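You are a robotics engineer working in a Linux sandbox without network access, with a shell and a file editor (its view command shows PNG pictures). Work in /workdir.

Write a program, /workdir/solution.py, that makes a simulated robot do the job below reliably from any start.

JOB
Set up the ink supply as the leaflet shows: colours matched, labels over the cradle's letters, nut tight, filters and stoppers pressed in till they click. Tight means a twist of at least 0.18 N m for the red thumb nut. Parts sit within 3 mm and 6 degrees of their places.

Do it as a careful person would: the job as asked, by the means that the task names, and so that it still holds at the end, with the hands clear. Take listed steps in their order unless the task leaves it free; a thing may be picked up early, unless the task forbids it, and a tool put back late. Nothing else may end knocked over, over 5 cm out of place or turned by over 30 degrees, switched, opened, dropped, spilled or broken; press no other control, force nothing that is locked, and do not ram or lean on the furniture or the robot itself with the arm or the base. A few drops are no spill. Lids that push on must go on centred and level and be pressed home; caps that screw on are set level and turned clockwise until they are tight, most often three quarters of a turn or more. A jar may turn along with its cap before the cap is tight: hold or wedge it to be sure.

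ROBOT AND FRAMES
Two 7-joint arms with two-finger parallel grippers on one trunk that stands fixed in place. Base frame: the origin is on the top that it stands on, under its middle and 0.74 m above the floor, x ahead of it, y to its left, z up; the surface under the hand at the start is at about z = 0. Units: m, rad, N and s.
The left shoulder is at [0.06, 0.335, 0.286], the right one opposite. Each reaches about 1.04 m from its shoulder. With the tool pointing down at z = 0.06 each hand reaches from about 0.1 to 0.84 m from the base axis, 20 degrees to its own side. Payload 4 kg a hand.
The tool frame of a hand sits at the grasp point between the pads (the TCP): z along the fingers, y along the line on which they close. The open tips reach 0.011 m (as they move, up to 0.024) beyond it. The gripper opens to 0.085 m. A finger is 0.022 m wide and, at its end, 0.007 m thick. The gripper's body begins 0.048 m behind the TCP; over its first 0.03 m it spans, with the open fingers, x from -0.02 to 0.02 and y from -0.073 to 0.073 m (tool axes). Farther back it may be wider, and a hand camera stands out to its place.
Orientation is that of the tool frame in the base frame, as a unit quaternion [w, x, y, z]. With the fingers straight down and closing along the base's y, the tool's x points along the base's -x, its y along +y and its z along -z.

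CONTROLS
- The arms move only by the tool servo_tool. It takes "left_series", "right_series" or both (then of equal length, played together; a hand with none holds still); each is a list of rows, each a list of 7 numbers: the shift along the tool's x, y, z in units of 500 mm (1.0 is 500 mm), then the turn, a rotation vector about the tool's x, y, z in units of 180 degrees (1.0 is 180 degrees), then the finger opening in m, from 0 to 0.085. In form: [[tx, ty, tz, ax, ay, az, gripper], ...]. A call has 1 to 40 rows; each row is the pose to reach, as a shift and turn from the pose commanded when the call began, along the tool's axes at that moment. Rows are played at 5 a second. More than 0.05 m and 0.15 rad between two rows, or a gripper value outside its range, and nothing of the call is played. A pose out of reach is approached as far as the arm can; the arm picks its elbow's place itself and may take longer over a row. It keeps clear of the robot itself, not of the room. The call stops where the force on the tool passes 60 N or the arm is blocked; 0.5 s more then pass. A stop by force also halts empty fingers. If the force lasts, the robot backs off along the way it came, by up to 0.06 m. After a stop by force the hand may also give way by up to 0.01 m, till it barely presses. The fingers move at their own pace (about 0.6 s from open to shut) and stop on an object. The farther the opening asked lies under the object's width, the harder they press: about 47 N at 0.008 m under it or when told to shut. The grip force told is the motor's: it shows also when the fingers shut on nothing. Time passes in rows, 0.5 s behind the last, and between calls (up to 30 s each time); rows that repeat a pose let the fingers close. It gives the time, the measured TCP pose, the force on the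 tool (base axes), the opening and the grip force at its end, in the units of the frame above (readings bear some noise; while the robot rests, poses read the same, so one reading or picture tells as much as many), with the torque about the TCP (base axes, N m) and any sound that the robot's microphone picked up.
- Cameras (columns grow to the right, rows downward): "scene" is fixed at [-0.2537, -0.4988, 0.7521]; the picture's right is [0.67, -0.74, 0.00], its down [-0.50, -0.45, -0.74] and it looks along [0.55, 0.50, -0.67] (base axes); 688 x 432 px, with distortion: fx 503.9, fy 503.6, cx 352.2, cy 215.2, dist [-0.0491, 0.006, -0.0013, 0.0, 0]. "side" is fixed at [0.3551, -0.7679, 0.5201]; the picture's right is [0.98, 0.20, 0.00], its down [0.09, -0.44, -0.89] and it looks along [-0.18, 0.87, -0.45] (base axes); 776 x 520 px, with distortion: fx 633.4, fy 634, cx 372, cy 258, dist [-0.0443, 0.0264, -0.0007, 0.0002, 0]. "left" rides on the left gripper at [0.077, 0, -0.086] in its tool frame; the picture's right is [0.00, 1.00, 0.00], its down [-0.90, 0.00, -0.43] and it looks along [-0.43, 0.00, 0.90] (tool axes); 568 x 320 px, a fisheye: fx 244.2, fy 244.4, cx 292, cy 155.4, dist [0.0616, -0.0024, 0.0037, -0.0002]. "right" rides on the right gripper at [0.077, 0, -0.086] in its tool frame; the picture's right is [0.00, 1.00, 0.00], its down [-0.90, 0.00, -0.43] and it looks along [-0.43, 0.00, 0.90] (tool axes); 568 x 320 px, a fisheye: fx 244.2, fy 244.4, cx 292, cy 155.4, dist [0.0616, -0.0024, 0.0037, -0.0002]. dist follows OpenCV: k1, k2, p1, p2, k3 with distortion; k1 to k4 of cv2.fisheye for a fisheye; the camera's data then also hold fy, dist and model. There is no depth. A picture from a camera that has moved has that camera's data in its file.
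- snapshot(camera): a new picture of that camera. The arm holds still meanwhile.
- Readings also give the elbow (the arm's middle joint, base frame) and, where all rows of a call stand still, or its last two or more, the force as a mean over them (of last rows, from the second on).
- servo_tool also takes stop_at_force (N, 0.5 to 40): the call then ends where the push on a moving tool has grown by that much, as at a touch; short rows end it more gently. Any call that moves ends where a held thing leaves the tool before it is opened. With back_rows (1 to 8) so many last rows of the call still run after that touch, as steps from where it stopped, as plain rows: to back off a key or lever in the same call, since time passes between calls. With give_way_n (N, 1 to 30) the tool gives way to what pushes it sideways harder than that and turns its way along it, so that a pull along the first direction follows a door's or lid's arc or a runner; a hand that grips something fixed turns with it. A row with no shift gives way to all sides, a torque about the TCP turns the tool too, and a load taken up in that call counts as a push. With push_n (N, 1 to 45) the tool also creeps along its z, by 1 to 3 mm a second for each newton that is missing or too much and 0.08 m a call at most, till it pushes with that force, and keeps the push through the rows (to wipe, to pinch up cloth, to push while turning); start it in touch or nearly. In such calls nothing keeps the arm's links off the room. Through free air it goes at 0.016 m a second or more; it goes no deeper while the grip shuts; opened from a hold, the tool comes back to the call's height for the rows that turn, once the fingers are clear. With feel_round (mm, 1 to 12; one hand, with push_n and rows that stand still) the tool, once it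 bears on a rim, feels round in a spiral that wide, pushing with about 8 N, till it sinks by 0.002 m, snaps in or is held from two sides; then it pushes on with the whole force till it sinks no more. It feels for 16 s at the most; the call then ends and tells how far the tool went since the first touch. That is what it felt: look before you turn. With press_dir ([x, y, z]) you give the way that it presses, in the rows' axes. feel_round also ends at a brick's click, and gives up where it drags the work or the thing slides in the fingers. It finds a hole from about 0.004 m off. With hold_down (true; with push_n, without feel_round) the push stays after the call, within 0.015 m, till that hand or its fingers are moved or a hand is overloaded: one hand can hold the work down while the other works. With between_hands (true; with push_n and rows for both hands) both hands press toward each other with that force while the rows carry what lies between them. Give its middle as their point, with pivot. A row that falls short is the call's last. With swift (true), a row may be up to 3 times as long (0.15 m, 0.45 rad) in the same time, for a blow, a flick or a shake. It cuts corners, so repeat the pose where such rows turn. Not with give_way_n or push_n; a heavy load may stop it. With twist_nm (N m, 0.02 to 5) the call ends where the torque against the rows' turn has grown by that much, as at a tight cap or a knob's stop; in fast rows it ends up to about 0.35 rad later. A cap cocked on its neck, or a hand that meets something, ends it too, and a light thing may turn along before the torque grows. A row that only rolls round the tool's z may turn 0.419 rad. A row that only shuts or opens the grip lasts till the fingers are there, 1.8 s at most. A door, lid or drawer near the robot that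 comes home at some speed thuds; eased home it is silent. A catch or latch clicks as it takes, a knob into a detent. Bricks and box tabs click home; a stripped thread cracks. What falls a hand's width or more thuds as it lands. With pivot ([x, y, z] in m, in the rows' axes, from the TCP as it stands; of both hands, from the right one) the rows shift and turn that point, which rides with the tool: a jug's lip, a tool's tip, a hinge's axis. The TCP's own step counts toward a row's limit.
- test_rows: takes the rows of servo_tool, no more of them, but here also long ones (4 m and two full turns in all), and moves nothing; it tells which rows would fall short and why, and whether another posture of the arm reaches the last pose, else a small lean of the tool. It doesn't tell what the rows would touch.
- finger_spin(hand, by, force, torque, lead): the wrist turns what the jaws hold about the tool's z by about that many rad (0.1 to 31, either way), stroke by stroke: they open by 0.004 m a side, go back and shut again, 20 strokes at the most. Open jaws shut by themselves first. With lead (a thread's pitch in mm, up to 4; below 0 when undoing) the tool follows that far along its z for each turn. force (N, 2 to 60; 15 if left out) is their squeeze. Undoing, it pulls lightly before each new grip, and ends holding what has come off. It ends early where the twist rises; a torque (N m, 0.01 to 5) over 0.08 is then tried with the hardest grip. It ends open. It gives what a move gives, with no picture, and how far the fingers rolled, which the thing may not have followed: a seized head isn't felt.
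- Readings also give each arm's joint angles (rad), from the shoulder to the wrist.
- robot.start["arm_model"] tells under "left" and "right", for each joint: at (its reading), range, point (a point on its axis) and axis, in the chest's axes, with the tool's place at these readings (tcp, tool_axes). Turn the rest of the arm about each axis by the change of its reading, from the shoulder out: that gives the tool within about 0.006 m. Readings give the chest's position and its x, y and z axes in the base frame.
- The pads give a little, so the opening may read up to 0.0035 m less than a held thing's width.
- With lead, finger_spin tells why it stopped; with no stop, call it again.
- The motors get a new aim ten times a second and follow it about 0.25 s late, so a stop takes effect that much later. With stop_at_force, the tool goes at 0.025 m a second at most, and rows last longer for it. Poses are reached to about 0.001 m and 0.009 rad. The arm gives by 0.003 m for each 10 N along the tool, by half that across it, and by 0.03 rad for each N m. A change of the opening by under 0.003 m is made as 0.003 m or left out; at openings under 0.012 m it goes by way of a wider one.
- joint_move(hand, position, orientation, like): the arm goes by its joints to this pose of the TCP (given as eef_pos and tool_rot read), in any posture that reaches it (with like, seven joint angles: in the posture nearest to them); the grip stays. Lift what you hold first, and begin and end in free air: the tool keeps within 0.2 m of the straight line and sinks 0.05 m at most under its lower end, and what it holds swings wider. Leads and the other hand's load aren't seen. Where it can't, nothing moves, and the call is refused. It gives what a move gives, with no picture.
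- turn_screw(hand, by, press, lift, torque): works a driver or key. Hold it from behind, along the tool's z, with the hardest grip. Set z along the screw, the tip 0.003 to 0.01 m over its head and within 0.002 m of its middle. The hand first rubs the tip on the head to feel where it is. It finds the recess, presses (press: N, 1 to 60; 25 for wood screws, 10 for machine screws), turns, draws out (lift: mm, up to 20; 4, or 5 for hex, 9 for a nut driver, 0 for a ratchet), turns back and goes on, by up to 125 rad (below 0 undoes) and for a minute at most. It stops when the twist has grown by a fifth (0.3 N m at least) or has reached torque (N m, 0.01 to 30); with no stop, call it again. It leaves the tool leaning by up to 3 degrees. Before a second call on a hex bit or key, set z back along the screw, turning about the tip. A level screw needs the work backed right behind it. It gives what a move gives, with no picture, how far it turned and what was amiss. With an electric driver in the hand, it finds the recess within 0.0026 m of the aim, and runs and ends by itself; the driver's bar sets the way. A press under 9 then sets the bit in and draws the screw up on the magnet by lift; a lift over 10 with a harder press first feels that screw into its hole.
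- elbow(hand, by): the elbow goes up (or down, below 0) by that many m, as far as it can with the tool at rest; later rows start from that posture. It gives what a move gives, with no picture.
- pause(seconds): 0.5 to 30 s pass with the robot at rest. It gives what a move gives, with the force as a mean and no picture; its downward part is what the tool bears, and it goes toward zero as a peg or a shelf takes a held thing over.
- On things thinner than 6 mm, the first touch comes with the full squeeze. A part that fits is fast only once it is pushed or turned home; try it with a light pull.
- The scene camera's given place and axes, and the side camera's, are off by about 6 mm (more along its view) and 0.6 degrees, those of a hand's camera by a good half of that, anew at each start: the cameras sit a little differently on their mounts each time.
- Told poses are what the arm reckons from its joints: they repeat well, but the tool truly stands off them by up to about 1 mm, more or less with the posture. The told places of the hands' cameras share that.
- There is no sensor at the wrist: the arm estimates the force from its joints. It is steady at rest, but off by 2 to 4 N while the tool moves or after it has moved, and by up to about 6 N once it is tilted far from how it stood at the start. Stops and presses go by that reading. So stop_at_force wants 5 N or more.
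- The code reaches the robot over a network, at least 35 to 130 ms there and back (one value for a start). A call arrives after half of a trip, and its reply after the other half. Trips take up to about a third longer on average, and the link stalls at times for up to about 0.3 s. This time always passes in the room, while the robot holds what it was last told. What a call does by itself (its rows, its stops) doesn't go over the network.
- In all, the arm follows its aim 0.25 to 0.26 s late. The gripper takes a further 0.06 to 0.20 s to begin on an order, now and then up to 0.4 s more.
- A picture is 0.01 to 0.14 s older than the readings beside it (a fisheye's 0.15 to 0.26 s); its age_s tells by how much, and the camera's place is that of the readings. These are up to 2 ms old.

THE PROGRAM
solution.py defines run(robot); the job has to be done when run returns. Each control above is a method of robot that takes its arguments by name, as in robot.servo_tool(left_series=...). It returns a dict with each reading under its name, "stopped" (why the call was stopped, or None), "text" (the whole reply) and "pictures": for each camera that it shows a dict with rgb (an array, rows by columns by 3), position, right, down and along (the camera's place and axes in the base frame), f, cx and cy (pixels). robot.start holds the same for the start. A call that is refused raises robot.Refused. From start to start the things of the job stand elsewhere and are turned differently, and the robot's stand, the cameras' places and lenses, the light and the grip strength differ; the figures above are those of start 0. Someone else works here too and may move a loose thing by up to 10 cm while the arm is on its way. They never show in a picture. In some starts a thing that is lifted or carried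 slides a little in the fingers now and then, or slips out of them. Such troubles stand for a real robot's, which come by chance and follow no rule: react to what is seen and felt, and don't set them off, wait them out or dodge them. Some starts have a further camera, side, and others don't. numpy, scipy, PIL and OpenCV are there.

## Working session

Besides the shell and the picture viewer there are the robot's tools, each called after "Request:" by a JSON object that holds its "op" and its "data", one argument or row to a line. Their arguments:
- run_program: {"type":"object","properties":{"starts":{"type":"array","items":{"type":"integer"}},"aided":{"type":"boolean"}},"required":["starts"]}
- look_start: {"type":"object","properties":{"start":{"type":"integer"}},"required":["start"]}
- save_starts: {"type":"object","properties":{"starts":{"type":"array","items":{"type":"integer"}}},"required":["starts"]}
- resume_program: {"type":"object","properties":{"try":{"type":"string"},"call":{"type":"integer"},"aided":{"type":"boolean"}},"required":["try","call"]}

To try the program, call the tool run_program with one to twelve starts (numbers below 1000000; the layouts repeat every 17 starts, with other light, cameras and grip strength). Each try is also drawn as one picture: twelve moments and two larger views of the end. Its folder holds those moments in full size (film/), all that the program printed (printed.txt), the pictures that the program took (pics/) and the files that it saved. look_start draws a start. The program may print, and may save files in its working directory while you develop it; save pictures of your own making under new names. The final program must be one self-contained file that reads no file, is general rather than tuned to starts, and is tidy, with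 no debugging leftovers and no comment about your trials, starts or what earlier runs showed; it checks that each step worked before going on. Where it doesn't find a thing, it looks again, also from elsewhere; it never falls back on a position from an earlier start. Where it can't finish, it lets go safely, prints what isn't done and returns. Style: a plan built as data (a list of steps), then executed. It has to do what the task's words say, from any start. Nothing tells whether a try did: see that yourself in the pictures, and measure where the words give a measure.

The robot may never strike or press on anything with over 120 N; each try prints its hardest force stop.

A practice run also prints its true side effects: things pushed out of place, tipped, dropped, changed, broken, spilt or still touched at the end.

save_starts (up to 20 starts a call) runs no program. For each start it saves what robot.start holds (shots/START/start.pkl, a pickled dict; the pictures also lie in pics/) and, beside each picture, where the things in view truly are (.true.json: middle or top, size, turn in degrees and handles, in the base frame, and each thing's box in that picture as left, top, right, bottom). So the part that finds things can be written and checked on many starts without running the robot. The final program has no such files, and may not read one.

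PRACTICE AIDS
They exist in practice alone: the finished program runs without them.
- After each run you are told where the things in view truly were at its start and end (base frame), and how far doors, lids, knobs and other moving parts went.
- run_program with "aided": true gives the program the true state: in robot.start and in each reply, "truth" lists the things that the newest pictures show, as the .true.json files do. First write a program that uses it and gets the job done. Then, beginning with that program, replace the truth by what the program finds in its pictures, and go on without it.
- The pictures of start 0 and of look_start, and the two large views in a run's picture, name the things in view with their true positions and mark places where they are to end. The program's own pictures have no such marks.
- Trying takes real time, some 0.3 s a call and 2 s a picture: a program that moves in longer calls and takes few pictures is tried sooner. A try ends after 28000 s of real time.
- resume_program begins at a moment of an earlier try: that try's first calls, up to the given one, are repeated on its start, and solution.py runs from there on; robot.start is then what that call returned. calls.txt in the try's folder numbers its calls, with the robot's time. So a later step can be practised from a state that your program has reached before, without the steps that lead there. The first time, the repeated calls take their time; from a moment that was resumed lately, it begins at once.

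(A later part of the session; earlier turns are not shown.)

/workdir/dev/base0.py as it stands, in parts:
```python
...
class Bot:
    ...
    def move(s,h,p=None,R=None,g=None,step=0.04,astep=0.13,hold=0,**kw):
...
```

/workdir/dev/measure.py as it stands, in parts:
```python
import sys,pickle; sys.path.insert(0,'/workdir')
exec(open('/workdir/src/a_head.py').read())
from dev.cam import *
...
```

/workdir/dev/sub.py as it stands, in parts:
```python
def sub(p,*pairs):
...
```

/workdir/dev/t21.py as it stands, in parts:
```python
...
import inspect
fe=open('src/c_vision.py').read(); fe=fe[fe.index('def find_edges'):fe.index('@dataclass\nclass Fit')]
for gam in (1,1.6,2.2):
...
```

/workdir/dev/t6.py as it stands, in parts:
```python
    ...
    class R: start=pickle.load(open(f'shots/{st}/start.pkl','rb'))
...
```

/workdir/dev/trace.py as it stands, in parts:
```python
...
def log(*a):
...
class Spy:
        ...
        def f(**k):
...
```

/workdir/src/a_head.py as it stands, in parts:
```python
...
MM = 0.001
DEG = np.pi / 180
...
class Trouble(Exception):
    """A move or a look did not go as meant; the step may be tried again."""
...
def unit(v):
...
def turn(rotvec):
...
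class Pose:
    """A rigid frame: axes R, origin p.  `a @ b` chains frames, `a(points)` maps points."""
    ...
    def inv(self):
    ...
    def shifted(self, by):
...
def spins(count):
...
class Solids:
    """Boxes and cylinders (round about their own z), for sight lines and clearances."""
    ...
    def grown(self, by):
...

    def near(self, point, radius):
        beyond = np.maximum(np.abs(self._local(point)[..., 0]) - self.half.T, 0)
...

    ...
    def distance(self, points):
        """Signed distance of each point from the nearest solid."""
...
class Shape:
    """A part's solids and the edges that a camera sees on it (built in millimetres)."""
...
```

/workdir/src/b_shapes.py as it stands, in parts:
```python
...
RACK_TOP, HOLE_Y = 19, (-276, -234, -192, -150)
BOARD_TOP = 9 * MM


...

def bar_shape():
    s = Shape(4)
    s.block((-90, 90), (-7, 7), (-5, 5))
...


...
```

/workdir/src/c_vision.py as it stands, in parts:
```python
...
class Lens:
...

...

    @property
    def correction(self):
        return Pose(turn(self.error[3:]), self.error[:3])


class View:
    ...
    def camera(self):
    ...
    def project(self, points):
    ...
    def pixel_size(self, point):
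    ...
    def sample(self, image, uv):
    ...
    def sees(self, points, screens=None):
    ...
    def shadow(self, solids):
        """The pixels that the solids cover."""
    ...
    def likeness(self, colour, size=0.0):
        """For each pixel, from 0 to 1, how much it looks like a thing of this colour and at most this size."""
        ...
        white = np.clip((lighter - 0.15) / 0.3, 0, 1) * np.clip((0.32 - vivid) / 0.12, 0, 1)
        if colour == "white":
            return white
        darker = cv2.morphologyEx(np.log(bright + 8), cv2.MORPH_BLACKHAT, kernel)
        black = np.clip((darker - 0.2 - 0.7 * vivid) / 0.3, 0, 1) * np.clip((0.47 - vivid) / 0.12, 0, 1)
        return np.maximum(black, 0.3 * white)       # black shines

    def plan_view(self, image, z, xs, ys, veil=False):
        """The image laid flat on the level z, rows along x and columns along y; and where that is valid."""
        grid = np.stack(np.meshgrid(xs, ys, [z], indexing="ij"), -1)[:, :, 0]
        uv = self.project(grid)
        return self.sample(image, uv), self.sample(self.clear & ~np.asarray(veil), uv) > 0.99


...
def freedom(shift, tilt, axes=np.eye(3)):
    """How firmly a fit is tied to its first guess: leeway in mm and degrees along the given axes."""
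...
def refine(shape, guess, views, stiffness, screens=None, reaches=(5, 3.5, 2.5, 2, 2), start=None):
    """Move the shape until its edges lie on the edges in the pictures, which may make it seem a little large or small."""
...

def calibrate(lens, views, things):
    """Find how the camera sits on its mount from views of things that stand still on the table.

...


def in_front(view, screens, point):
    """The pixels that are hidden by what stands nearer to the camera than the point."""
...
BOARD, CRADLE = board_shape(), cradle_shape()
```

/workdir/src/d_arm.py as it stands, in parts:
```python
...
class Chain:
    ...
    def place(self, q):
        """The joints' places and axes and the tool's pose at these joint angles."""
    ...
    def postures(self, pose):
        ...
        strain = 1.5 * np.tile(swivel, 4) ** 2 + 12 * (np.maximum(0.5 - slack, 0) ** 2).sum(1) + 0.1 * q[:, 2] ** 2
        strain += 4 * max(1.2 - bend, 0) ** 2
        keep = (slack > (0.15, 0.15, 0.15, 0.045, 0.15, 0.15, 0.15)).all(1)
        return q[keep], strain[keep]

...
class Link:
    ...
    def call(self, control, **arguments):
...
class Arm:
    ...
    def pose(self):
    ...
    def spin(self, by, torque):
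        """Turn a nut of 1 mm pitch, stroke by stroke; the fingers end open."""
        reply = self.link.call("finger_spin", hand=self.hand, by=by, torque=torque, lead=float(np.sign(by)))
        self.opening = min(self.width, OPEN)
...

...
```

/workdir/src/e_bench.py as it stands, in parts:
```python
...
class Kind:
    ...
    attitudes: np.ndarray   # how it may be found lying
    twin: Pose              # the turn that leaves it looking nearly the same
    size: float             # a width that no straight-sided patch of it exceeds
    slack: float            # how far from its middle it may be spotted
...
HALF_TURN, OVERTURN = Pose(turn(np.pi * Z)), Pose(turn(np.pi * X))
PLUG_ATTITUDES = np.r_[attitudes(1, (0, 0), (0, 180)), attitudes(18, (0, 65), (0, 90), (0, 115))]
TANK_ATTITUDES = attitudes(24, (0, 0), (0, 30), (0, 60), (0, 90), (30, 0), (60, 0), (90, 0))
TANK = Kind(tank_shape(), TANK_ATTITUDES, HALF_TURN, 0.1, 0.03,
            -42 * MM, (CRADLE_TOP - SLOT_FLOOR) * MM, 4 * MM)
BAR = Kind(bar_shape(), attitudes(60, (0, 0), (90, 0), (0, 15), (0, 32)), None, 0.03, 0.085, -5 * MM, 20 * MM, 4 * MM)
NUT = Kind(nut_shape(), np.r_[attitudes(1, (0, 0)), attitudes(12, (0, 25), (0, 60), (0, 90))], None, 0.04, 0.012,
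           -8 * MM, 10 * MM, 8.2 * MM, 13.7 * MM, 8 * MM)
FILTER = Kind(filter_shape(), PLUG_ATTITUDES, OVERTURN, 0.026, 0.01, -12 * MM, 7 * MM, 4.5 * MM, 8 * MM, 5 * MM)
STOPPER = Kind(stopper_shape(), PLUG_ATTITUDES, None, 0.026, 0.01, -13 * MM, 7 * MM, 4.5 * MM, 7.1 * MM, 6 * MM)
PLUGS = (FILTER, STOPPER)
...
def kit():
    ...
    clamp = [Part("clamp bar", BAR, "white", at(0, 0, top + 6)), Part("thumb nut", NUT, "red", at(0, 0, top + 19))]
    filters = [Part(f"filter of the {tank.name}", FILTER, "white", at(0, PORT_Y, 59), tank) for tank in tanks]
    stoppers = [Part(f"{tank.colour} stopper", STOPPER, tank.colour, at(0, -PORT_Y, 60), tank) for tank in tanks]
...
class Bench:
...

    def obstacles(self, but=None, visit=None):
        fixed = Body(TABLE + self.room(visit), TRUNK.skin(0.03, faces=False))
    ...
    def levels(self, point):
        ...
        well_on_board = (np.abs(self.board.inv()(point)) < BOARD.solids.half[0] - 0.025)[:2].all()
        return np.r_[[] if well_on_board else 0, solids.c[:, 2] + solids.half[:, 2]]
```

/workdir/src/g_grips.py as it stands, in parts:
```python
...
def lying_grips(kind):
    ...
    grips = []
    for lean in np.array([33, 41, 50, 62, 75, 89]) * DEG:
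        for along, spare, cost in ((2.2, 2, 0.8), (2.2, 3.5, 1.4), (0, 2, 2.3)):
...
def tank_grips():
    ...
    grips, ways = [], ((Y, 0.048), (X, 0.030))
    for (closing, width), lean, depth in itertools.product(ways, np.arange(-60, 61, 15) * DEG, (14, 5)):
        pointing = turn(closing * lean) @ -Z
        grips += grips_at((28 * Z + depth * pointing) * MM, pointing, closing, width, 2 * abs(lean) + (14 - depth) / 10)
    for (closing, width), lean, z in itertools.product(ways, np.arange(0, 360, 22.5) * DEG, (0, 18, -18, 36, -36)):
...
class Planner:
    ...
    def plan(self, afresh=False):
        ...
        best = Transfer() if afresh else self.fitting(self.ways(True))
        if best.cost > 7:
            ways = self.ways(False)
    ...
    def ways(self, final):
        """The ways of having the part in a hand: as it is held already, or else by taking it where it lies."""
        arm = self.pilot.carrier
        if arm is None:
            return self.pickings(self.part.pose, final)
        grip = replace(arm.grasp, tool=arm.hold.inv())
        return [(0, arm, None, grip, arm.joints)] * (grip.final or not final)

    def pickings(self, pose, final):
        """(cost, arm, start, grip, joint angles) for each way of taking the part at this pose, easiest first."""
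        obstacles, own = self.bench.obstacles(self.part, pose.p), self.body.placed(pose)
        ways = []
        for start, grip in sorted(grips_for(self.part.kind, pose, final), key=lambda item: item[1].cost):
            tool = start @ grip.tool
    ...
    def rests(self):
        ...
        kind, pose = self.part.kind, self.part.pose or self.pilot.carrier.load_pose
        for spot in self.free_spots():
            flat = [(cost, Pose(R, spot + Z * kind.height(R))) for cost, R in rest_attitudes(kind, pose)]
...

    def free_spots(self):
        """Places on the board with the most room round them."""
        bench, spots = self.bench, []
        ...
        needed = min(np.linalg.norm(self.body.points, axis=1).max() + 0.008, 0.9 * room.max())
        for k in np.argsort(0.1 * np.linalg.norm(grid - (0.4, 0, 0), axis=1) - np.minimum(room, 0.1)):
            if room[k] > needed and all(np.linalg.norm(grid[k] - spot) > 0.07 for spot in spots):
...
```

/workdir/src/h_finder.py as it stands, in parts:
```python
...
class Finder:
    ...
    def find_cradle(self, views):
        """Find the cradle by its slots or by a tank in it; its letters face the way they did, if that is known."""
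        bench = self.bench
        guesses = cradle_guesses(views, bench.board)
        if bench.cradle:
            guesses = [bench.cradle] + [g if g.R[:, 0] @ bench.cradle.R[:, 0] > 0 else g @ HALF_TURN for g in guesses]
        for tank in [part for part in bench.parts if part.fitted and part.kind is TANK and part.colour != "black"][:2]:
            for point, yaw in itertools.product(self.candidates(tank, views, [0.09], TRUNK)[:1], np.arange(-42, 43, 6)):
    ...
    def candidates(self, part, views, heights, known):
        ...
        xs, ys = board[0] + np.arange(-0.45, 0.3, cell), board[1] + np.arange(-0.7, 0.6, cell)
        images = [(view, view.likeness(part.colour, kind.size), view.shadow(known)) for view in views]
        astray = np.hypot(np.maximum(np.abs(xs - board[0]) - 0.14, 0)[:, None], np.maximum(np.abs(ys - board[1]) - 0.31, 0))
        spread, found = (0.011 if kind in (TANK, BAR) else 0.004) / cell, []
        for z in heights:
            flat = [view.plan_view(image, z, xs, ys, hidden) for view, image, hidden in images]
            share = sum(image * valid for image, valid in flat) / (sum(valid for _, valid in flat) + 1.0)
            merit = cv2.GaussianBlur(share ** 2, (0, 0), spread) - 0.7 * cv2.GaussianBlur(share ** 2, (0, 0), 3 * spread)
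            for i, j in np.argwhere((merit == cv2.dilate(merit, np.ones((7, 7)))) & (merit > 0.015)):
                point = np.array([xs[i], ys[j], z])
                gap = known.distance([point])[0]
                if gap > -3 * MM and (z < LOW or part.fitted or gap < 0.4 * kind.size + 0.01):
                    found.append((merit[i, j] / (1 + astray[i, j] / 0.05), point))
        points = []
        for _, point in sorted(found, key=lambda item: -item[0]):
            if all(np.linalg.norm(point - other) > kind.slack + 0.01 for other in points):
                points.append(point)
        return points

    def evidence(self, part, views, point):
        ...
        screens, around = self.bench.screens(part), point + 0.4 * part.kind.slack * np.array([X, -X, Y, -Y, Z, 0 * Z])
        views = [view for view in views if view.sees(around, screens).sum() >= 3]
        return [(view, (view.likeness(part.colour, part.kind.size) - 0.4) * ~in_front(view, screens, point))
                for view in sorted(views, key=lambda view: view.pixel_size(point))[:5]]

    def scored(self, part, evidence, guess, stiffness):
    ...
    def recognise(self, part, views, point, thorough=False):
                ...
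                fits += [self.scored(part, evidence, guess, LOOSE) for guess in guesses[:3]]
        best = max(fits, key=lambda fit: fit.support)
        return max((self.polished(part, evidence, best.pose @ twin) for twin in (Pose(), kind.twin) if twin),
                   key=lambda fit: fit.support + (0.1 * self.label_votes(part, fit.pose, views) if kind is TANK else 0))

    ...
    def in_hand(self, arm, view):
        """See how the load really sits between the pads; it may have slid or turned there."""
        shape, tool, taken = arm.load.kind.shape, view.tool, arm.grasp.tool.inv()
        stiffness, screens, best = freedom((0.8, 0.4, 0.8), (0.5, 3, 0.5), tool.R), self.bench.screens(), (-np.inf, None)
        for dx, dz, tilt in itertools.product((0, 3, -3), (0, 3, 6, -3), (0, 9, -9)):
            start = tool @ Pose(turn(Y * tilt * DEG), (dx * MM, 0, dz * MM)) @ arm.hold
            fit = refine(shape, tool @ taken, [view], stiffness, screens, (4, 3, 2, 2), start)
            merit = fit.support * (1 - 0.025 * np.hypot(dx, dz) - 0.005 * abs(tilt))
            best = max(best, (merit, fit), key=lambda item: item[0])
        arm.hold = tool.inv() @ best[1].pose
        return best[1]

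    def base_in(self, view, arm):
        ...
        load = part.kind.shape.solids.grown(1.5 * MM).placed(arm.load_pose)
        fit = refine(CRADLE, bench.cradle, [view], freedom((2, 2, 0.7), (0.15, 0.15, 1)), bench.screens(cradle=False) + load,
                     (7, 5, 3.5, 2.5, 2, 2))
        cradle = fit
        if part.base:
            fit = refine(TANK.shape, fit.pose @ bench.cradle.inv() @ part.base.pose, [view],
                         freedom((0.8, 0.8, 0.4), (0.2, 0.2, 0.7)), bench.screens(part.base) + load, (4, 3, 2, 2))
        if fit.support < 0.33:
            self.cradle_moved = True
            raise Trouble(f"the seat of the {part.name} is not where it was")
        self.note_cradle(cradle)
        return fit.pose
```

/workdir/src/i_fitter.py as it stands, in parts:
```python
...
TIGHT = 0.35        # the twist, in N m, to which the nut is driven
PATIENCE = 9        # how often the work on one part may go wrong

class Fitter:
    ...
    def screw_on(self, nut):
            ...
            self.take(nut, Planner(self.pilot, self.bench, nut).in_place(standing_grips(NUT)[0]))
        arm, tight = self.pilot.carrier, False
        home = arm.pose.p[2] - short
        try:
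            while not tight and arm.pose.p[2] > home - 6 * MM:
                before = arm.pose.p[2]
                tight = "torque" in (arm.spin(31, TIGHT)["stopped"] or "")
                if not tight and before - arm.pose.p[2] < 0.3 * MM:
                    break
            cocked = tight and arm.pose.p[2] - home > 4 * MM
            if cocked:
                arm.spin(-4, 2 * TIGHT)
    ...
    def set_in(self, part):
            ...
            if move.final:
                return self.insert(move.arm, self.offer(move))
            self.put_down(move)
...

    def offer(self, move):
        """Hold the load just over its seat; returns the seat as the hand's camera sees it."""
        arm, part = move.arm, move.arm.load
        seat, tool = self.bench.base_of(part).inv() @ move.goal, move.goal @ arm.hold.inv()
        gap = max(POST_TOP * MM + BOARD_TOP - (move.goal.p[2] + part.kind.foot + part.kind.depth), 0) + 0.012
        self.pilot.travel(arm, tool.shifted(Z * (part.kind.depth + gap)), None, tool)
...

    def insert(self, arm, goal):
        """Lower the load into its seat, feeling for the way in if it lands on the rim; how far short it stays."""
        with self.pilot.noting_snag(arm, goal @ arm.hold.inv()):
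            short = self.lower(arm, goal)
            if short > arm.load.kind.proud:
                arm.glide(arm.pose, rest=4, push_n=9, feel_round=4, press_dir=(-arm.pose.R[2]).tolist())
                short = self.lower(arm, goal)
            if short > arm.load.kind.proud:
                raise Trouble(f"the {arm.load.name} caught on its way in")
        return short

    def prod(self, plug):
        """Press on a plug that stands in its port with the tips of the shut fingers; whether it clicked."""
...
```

View /workdir/tmp/a.png

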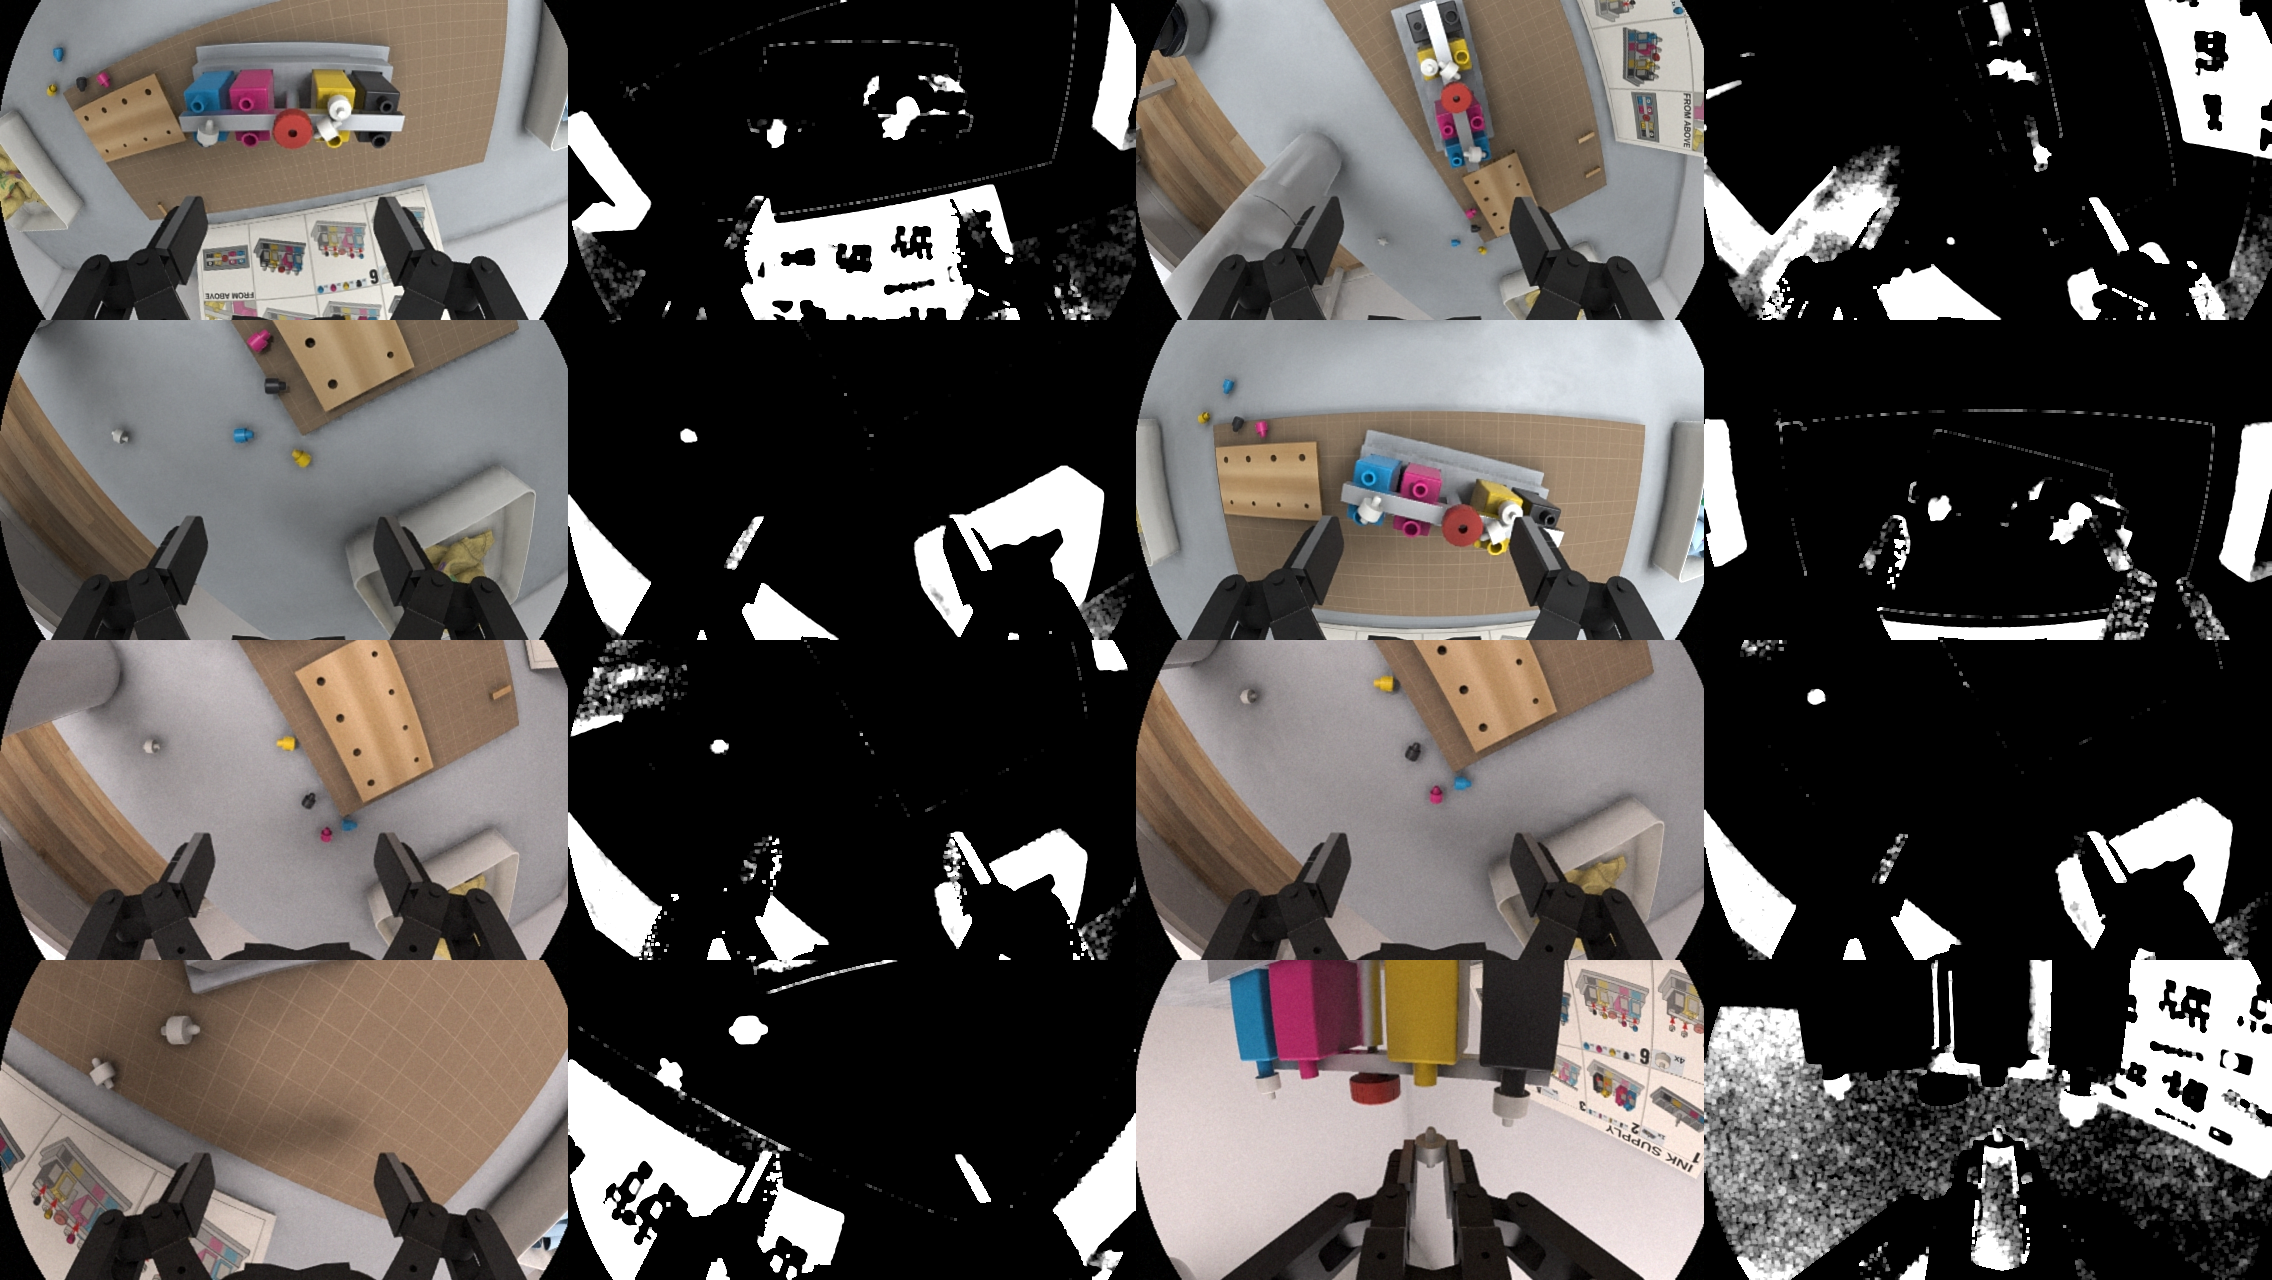

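```bash
cd /workdir && cp -r src tmp/src_028 && cat dev/sub.py && python3 - <<'E'
from dev.sub import sub
sub('b_shapes.py','''def bar_shape():
    s = Shape(4)''','''def bar_shape():
    s = Shape(1.2)''')
sub('c_vision.py','''        if colour == "white":
            return white
''','''        if colour == "white":
            return white
        if colour == "cream":       # a little warmer than the greys, far less so than the board
            red, green, blue = cv2.split(np.log(cv2.GaussianBlur(self.balanced, (0, 0), 0.6) + 2))
            warmth, tint = red - blue, 2 * green - red - blue
            pale = np.clip((0.26 - warmth) / 0.08, 0, 1) * np.clip((0.14 - np.abs(tint - 0.02)) / 0.05, 0, 1)
            warm = np.clip((warmth - 0.025) / 0.025, 0, 1) * (bright > 45)
            return np.maximum(cv2.morphologyEx(warm * pale, cv2.MORPH_OPEN, np.ones((3, 3))), warm * white)
''',
'''        """The image laid flat on the level z, rows along x and columns along y; and where that is valid."""
        grid = np.stack(np.meshgrid(xs, ys, [z], indexing="ij"), -1)[:, :, 0]
        uv = self.project(grid)
        return self.sample(image, uv), self.sample(self.clear & ~np.asarray(veil), uv) > 0.99
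''','''        """The image laid flat on the level z, rows along x and columns along y; and where that is valid."""
        uv = self.project(np.stack(np.meshgrid(xs, ys, [z], indexing="ij"), -1)[:, :, 0])
        return self.sample(image, uv), self.sample(self.clear & ~np.asarray(veil), uv) > 0.99
''',
'''def calibrate(lens, views, things):''','''def refine_round(spread, shape, guess, *how):
    """The fit from the guess; if that is weak, a clearly better one from `spread` away may take its place."""
    fit = refine(shape, guess, *how)
    if fit.support > 0.6 or fit.count < 60:
        return fit
    other = max((refine(shape, guess.shifted(spread * spin(X)), *how) for spin in spins(6)), key=lambda f: f.support)
    return other if other.support > 1.15 * fit.support else fit


def calibrate(lens, views, things):''')
sub('d_arm.py','''        strain += 4 * max(1.2 - bend, 0) ** 2
''','''        strain += 4 * max(1.2 - bend, 0) ** 2 + 5 * (q[:, 5] < 0)       # bending the wrist over swings the hand wide
''')
sub('e_bench.py','''    twin: Pose              # the turn that leaves it looking nearly the same
''','''    twins: list             # the moves that leave it looking nearly the same
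''',
'''attitudes(18, (0, 65), (0, 90), (0, 115))]''','''attitudes(18, (0, 47), (0, 68), (0, 90), (0, 112), (0, 131))]''',
'''TANK_ATTITUDES, HALF_TURN, 0.1''','''TANK_ATTITUDES, [HALF_TURN], 0.1''',
'''BAR = Kind(bar_shape(), attitudes(60, (0, 0), (90, 0), (0, 15), (0, 32)), None, 0.03, 0.085, -5 * MM, 20 * MM, 4 * MM)''',
'''BAR = Kind(bar_shape(), attitudes(60, (0, 0), (90, 0), (0, 15), (0, 32)),
           [Pose(p=x * MM * X) for x in range(-42, 43, 6) if x], 0.03, 0.085, -5 * MM, 20 * MM, 9 * MM)''',
'''(0, 90))], None, 0.04''','''(0, 90))], [], 0.04''',
'''PLUG_ATTITUDES, OVERTURN, 0.026''','''PLUG_ATTITUDES, [OVERTURN], 0.026''',
'''PLUG_ATTITUDES, None, 0.026''','''PLUG_ATTITUDES, [], 0.026''',
'''FILTER, "white", at''','''FILTER, "cream", at''',
'''    def obstacles(self, but=None, visit=None):''','''    def lookalikes(self, part):
        """The other parts of the same colour, as far as they have been found."""
        others = [other for other in self.parts if other is not part and other.colour == part.colour and other.pose]
        return sum((other.kind.shape.solids.placed(other.pose) for other in others), Solids()).grown(1.5 * MM)

    def obstacles(self, but=None, visit=None):''')
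sub('g_grips.py','''np.array([33, 41, 50, 62, 75, 89])''','''np.array([33, 41, 50])''',
'''    for (closing, width), lean, depth in itertools.product(ways, np.arange(-60, 61, 15) * DEG, (14, 5)):
        pointing = turn(closing * lean) @ -Z
        grips += grips_at((28 * Z + depth * pointing) * MM, pointing, closing, width, 2 * abs(lean) + (14 - depth) / 10)''',
'''    for (closing, width), lean, depth in itertools.product(ways, np.arange(-60, 61, 15) * DEG, (24, 14, 5)):
        pointing = turn(closing * lean) @ -Z
        grips += grips_at((28 * Z + depth * pointing) * MM, pointing, closing, width, 2 * abs(lean) + (24 - depth) / 12)''',
'''        if best.cost > 7:''','''        if best.cost > 6:''',
'''        for spot in self.free_spots():''','''        for spot in self.free_spots(pose.p):''',
'''    def free_spots(self):
        """Places on the board with the most room round them."""''','''    def free_spots(self, origin):
        """Places on the board with room round them, in easy reach and not far out of the way from the origin."""''',
'''        for k in np.argsort(0.1 * np.linalg.norm(grid - (0.4, 0, 0), axis=1) - np.minimum(room, 0.1)):''',
'''        remoteness = sum(np.linalg.norm(grid - point, axis=1) for point in ((0.4, 0, 0), origin, self.seat.p))
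        for k in np.argsort(0.06 * remoteness - np.minimum(room, needed + 0.05)):''')
sub('h_finder.py',
'''        bench = self.bench
        known = bench.screens(part).grown(3 * MM) + (Solids() if wide else bench.room().grown(-0.01))
        heights = (0.025, 0.055, 0.085) if part.kind is TANK else (0.008, 0.017, 0.026, 0.06, 0.112)
        points = self.candidates(part, views, heights, known)[:2 if thorough else 10 if wide else 6]
''','''        bench = self.bench
        known = bench.screens(part).grown(3 * MM) + (Solids() if wide else bench.room().grown(-0.01))
        heights = (0.025, 0.055, 0.085) if part.kind is TANK else (0.008, 0.017, 0.026, 0.06, 0.112, 0.124)
        points = self.candidates(part, views, heights, known)[:2 if thorough else 10 if wide else 6]
''',
'''        images = [(view, view.likeness(part.colour, kind.size), view.shadow(known)) for view in views]
        astray = np.hypot(np.maximum(np.abs(xs - board[0]) - 0.14, 0)[:, None], np.maximum(np.abs(ys - board[1]) - 0.31, 0))
        spread, found = (0.011 if kind in (TANK, BAR) else 0.004) / cell, []
        for z in heights:
            flat = [view.plan_view(image, z, xs, ys, hidden) for view, image, hidden in images]
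            share = sum(image * valid for image, valid in flat) / (sum(valid for _, valid in flat) + 1.0)
            merit = cv2.GaussianBlur(share ** 2, (0, 0), spread) - 0.7 * cv2.GaussianBlur(share ** 2, (0, 0), 3 * spread)
            for i, j in np.argwhere((merit == cv2.dilate(merit, np.ones((7, 7)))) & (merit > 0.015)):
                point = np.array([xs[i], ys[j], z])
                gap = known.distance([point])[0]
                if gap > -3 * MM and (z < LOW or part.fitted or gap < 0.4 * kind.size + 0.01):
                    found.append((merit[i, j] / (1 + astray[i, j] / 0.05), point))
''','''        astray = np.hypot(np.maximum(np.abs(xs - board[0]) - 0.14, 0)[:, None], np.maximum(np.abs(ys - board[1]) - 0.31, 0))
        spread, found, room = (0.011 if kind in (TANK, BAR) else 0.004) / cell, [], self.bench.room().grown(-0.01)
        for z in heights:
            veils, votes, voices = known[known.tops > z] + self.bench.lookalikes(part), 0, 1.0
            for view in views:
                image, valid = view.plan_view(view.likeness(part.colour, kind.size), z, xs, ys, view.shadow(veils))
                x, y, height = view.camera.p
                nearness = np.minimum(0.12 / ((xs[:, None] - x) ** 2 + (ys - y) ** 2 + (height - z) ** 2), 2)
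                votes, voices = votes + image * valid * nearness, voices + valid * nearness
            patch, surroundings = (cv2.GaussianBlur((votes / voices) ** 2, (0, 0), k * spread) for k in (1, 3))
            merit = (patch - 0.7 * surroundings) / (1 + 4 * surroundings)
            for i, j in np.argwhere((merit == cv2.dilate(merit, np.ones((7, 7)))) & (merit > 0.012)):
                point = np.array([xs[i], ys[j], z])
                gap = known.distance([point])[0]
                if gap > -3 * MM and (z < LOW or part.fitted or gap < 0.4 * kind.size + 0.01):
                    found.append((merit[i, j] / (1 + astray[i, j] / 0.2 + 2 * (room.distance([point])[0] < 0)), point))
''',
'''        views = [view for view in views if view.sees(around, screens).sum() >= 3]
        return [(view, (view.likeness(part.colour, part.kind.size) - 0.4) * ~in_front(view, screens, point))
                for view in sorted(views, key=lambda view: view.pixel_size(point))[:5]]
''','''        views, evidence = [view for view in views if view.sees(around, screens).sum() >= 3], []
        for view in sorted(views, key=lambda view: view.pixel_size(point))[:5]:
            image = view.likeness(part.colour, part.kind.size) - 0.4
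            silent = in_front(view, screens, point) | (view.shadow(self.bench.lookalikes(part)) & (image > 0))
            evidence.append((view, image * ~silent))
        return evidence
''',
'''        best = max(fits, key=lambda fit: fit.support)
        return max((self.polished(part, evidence, best.pose @ twin) for twin in (Pose(), kind.twin) if twin),
''','''        best = max(fits, key=lambda fit: fit.support).pose
        guesses = [best] + [pose @ twin for pose in (best, self.rested(kind, best)) if pose for twin in kind.twins]
        return max((self.polished(part, evidence, guess) for guess in guesses),
''',
'''        shape, tool, taken = arm.load.kind.shape, view.tool, arm.grasp.tool.inv()
        stiffness, screens, best = freedom((0.8, 0.4, 0.8), (0.5, 3, 0.5), tool.R), self.bench.screens(), (-np.inf, None)
        for dx, dz, tilt in itertools.product((0, 3, -3), (0, 3, 6, -3), (0, 9, -9)):
            start = tool @ Pose(turn(Y * tilt * DEG), (dx * MM, 0, dz * MM)) @ arm.hold
            fit = refine(shape, tool @ taken, [view], stiffness, screens, (4, 3, 2, 2), start)
            merit = fit.support * (1 - 0.025 * np.hypot(dx, dz) - 0.005 * abs(tilt))
            best = max(best, (merit, fit), key=lambda item: item[0])
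        arm.hold = tool.inv() @ best[1].pose
        return best[1]
''','''        kind, tool, screens, fits = arm.load.kind, view.tool, self.bench.screens(), []
        stiffness, down = freedom((0.8, 0.4, 0.8), (0.5, 3, 0.5), tool.R), unit(-tool.R[2] * [1, 0, 1])
        slides = sorted(np.arange(-3 * MM, kind.size / 3, 3 * MM), key=abs)
        for tilt, aside, slide in itertools.product((0, 9, -9), (0, 3 * MM, -3 * MM), slides):
            start = Pose(turn(Y * tilt * DEG), slide * down + aside * np.cross(Y, down)) @ arm.hold
            anchor = start if slide > 7 * MM else arm.grasp.tool.inv()
            fit = refine(kind.shape, tool @ anchor, [view], stiffness, screens, (4, 3, 2, 2), tool @ start)
            fits.append((fit.support * (1 - 0.65 * np.hypot(aside, slide) / kind.size - 0.005 * abs(tilt)), fit, anchor))
            if fits[-1][0] > 0.7:
                break
        _, fit, anchor = max(fits, key=lambda item: item[0])
        arm.hold, arm.grasp = tool.inv() @ fit.pose, replace(arm.grasp, tool=anchor.inv())
        return fit
''',
'''        fit = refine(CRADLE, bench.cradle, [view], freedom((2, 2, 0.7), (0.15, 0.15, 1)), bench.screens(cradle=False) + load,
                     (7, 5, 3.5, 2.5, 2, 2))
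        cradle = fit
        if part.base:
            fit = refine(TANK.shape, fit.pose @ bench.cradle.inv() @ part.base.pose, [view],
                         freedom((0.8, 0.8, 0.4), (0.2, 0.2, 0.7)), bench.screens(part.base) + load, (4, 3, 2, 2))
        if fit.support < 0.33:
            self.cradle_moved = True
            raise Trouble(f"the seat of the {part.name} is not where it was")
        self.note_cradle(cradle)
        return fit.pose''','''        base = cradle = refine_round(3.5 * MM, CRADLE, bench.cradle, [view], freedom((2, 2, 0.7), (0.15, 0.15, 1)),
                                     bench.screens(cradle=False) + load, (7, 5, 3.5, 2.5, 2, 2))
        if part.base:
            guess = cradle.pose @ part.base.seat
            base = refine_round(2 * MM, TANK.shape, guess, [view], freedom((0.8, 0.8, 0.4), (0.2, 0.2, 0.7)),
                                bench.screens(part.base) + load, (4, 3, 2, 2))
            base = base if base.support > 0.33 else replace(cradle, pose=guess)
        if base.support < 0.33 and cradle.count > 60:
            self.cradle_moved = True
            raise Trouble(f"the seat of the {part.name} is not where it was")
        self.note_cradle(cradle)
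        return base.pose''')
sub('a_head.py','''    def near(self, point, radius):''','''    @property
    def tops(self):
        return self.c[:, 2] + (np.abs(self.R[:, 2]) * self.half).sum(1)

    def near(self, point, radius):''')
sub('e_bench.py','''solids.c[:, 2] + solids.half[:, 2]]''','''solids.tops]''')
sub('i_fitter.py','''        arm, tight = self.pilot.carrier, False
        home = arm.pose.p[2] - short
        try:
            while not tight and arm.pose.p[2] > home - 6 * MM:
                before = arm.pose.p[2]
                tight = "torque" in (arm.spin(31, TIGHT)["stopped"] or "")
                if not tight and before - arm.pose.p[2] < 0.3 * MM:
                    break
            cocked = tight and arm.pose.p[2] - home > 4 * MM
''','''        arm = self.pilot.carrier
        home = arm.pose.p - short * Z
        try:
            for _ in range(6):
                reply = arm.spin(31, TIGHT)
                short -= reply["fingers rolled"] / (2 * np.pi) * PITCH
                if tight := "torque" in (reply["stopped"] or ""):
                    break
                arm.glide(Pose(arm.pose.R, home + max(short, 0) * Z), rest=2)
            cocked = tight and short > 3.5 * MM
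''',
'''                return self.insert(move.arm, self.offer(move))''','''                return self.insert(move)''',
'''    def offer(self, move):
        """Hold the load just over its seat; returns the seat as the hand's camera sees it."""
        arm, part = move.arm, move.arm.load
        seat, tool = self.bench.base_of(part).inv() @ move.goal, move.goal @ arm.hold.inv()
''','''    def insert(self, move):
        """Lower the load into its seat, feeling for the way in if it lands on the rim; how far short it stays."""
        arm, part = move.arm, move.arm.load
        seat = self.bench.base_of(part).inv() @ move.goal
        goal = self.offer(move, seat)
        with self.pilot.noting_snag(arm, goal @ arm.hold.inv()):
            if self.lower(arm, goal) > part.kind.proud:
                arm.glide(arm.pose, rest=4, push_n=9, feel_round=3, press_dir=(-arm.pose.R[2]).tolist())
                self.lower(arm, goal)
                goal = self.sight(arm, seat)
            short = arm.load_pose.p[2] - goal.p[2]
            if short > part.kind.proud or self.miss(arm, goal) > 3.5 * MM:
                raise Trouble(f"the {part.name} caught on its way in")
        return short

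    def offer(self, move, seat):
        """Hold the load just over its seat; returns where it has to go as the hand's camera sees it."""
        arm, part, tool = move.arm, move.arm.load, move.goal @ move.arm.hold.inv()
''',
'''    def insert(self, arm, goal):
        """Lower the load into its seat, feeling for the way in if it lands on the rim; how far short it stays."""
        with self.pilot.noting_snag(arm, goal @ arm.hold.inv()):
            short = self.lower(arm, goal)
            if short > arm.load.kind.proud:
                arm.glide(arm.pose, rest=4, push_n=9, feel_round=4, press_dir=(-arm.pose.R[2]).tolist())
                short = self.lower(arm, goal)
            if short > arm.load.kind.proud:
                raise Trouble(f"the {arm.load.name} caught on its way in")
        return short

''','',
'''PATIENCE = 9 ''','''PATIENCE = 9 ''')
sub('d_arm.py','''        """Turn a nut of 1 mm pitch, stroke by stroke; the fingers end open."""
        reply = self.link.call("finger_spin", hand=self.hand, by=by, torque=torque, lead=float(np.sign(by)))''',
'''        """Turn the nut, stroke by stroke; the fingers end open."""
        reply = self.link.call("finger_spin", hand=self.hand, by=by, torque=torque, lead=float(np.sign(by)) * PITCH / MM)''')
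sub('b_shapes.py','''BOARD_TOP = 9 * MM
''','''BOARD_TOP, PITCH = 9 * MM, 1 * MM
''')
E
python3 dev/build.py trace expbase full dbg; cat dev/t30.py dev/t6.py
```

```text
def sub(p,*pairs):
    p=('/workdir/src/' if '/' not in p else '/workdir/')+p; s=open(p).read()
    for a,b in zip(pairs[::2],pairs[1::2]):
        assert s.count(a)==1,(p,a,s.count(a)); s=s.replace(a,b)
    open(p,'w').write(s)
2358 lines
exec(open('/workdir/dev/rv.py').read())
import re
class P0:
    arms=[]; gaze=lambda *a,**k:[]
def fromlog(run):
    L=open(f'/workdir/runs/{run}/log.txt').read(); lens={h:Lens() for h in HANDS}; nums=lambda s:np.array(s.split(),float)
    for h,a,c in re.findall(r'lens (\w+) \d+ \[(.*?)\] \[(.*?)\]',L): lens[h].error=np.r_[nums(a)*MM,nums(c)*DEG]
    if run=='027_start36': lens['right'].error=np.r_[np.array([-3.4,.9,-1.2])*MM,np.array([0,0,-.4])*DEG]
    b=Bench(); m=re.search(r'\[(\d+) \d+\] letters: cradle \[(.*?)\].*?yaw (\S+)',L); b.cradle=upright(nums(m[2])*MM,float(m[3])*DEG)
    V=views(run,lens); vs=[v for k,v in V.items() if k<=int(m[1])]; b.board=find_board(vs[:2]).pose
    return b,V,vs[2:]
def tname(part): return {TANK:part.colour+' ink',BAR:'clamp bar',NUT:'nut',FILTER:'filter',STOPPER:part.colour+' stopper'}[part.kind]
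for s in sys.argv[1:]:
    b,V,vs=fromlog(s); F=Finder(P0,b); t0=time.time(); F.spot_all(vs,False); out=[]
    for p in b.parts:
        T=[t['centre'] for v in vs if v.truth for t in true(v,tname(p))]
        out.append('--' if p.pose is None else '%.0f'%min(np.linalg.norm(p.middle-c)*1000 for c in T) if T else '?')
    print(s,'%.0fs'%(time.time()-t0),' '.join(out),flush=True)
exec(open('/workdir/dev/load.py').read())
BC={k:c for c,ks in (((.265,.05),(0,4,5,12)),((.365,-.35),(1,7,16)),((.365,-.25),(2,)),((.365,-.15),(3,6,8,9,10,14,15)),((.365,-.05),(11,)),((.315,-.1),(13,))) for k in ks}
def world(st,seed=0):
    """bench from the saved truth; the axis heading of lying parts is random"""
    b=Bench(); rng=np.random.default_rng(st+100*seed); txt=open('truth_all.txt').read().split('-- ')[1:][st].split('\n')[1:]
    free=lambda k,c:next(p for p in b.parts if p.kind is k and p.pose is None and p.colour==c)
    for l in txt:
        if not l.strip() or 'box' in l: continue
        w=l.split(); name=' '.join(w[:-5]); x,y,z,yaw,tilt=map(float,w[-5:])
        if name=='clamp bar': b.board=upright((x-.11,y+.21,0)); free(BAR,'white').pose=upright((x,y,z),yaw*DEG)
        elif name=='ink tank cradle': b.cradle=upright((x,y,.009),yaw*DEG)
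        elif 'nut' in name: free(NUT,'red').pose=upright((x,y,z))
        elif 'ink tank' in name:
            R=turn(Z*yaw*DEG) if tilt<5 else turn(-X*tilt*DEG)@turn(Z*((np.pi if st==1 else 0) if st in(1,8,12) else np.pi/2))
            free(TANK,w[0]).pose=Pose(R,(x,y,z))@Pose(None,(0,0,-.006))
        elif 'filter' in name or 'stopper' in name:
            k=FILTER if 'filter' in name else STOPPER
            h=(yaw+90*rng.choice([-1,1]))*DEG if seed<2 else rng.uniform(0,7)
            if tilt not in (0,91,180):
                rack=BOARD.solids[1:2].placed(upright((*BC[st],0))); h=min(np.arange(0,360,90)*DEG,key=lambda a:rack.distance([(x+.005*np.cos(a),y+.005*np.sin(a),.015)])[0])+(np.pi if tilt>90 else 0)+rng.uniform(-.3,.3)
            R=turn(Z*h)@turn(Y*(tilt if tilt!=91 else 90)*DEG); P=Pose(R,(x,y,z))@Pose(None,(0,0,.0005 if k is FILTER else .0035))
            if tilt==91: P.p[2]=(0.009 if z>.012 else 0)+k.radius
            free(k,'white' if k is FILTER else w[0]).pose=P
    return b
if __name__=='__main__':
  seed=int(sys.argv[1])
  for st in map(int,sys.argv[2:]):
    class R: start=pickle.load(open(f'shots/{st}/start.pkl','rb'))
    b=world(st,seed); pil=Pilot(R,b); out=[]; t=time.time()
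    if st in(1,7,16): pil.crew=pil.arms[1:]
    for p in b.parts:
        s=p.name[:3]+{TANK:'T',STOPPER:'S'}.get(p.kind,'')+':'
        for k in range(4):
            try: T=Planner(pil,b,p).plan()
            except Trouble: s+='NONE'; break
            pil.active=T.arm; p.pose=T.goal
            s+='%s%.0f/%.0f'%(T.arm.hand[0],T.cost,angle(T.grip.tool.R[:,2],-Z)/DEG)
            if T.final: break
            s+='>'; s+='H'*(p.kind in PLUGS and not lies(T.goal)); p.pose=T.goal if s[-1]=='H' else Pose(T.goal.R,(*T.goal.p[:2],.009+p.kind.height(T.goal.R)))
        p.pose=b.place_of(p); p.fitted=True; out.append(s)
    print(st,' '.join(out),'%.0fs'%(time.time()-t),flush=True)
```

```bash
cd /workdir && ls && ls dev src runs | head -150 && wc -l src/*.py
```

```text
dev
pics
runs
shots
solution.py
src
start0
tmp
truth_all.txt
dev:
base0.py
build.py
cam.py
ctx.sh
dbg.py
ds.py
exp1.py
exp10.py
exp11.py
exp2.py
exp3.py
exp4.py
exp5.py
exp6.py
exp7.py
exp8.py
exp9.py
expbase.py
fake.py
full.py
lg.sh
load.py
m1.py
m2.py
m3.py
m4.py
m5.py
m6.py
m7.py
measure.py
mont.py
res.py
rv.py
sub.py
t1.py
t10.py
t11.py
t12.py
t13.py
t14.py
t15.py
t16.py
t17.py
t18.py
t19.py
t2.py
t20.py
t21.py
t22.py
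t23.py
t24.py
t25.py
t26.py
t27.py
t28.py
t29.py
t3.py
t30.py
t31.py
t32.py
t4.py
t40.py
t41.py
t42.py
t43.py
t44.py
t5.py
t6.py
t7.py
t8.py
t9.py
trace.py

runs:
002_start0
003_start1
003_start12
003_start14
003_start2
003_start8
004_start0
005_start0
006_start0
007_start0
008_start0
009_start0
010_start17
011_start17
012_start17
013_start17
014_start18
014_start21
014_start26
014_start33
015_start18
015_start19
015_start21
015_start26
015_start30
015_start33
016_start17
016_start20
016_start26
017_start20
018_start20
019_start20
020_start20
021_start20
022_start20
023_start20
024_start1
025_start20
026_start20
027_start34
027_start35
027_start36
027_start38
027_start39
027_start40
027_start41
027_start42
027_start43
027_start44
028_start34
028_start35
028_start36
028_start38
028_start39
028_start40
028_start41
028_start42
028_start43
028_start44
fake

src:
a_head.py
b_shapes.py
c_vision.py
d_arm.py
e_bench.py
f_pilot.py
g_grips.py
h_finder.py
i_fitter.py
   255 src/a_head.py
   104 src/b_shapes.py
   350 src/c_vision.py
   180 src/d_arm.py
   193 src/e_bench.py
   221 src/f_pilot.py
   279 src/g_grips.py
   344 src/h_finder.py
   305 src/i_fitter.py
  2231 total
```

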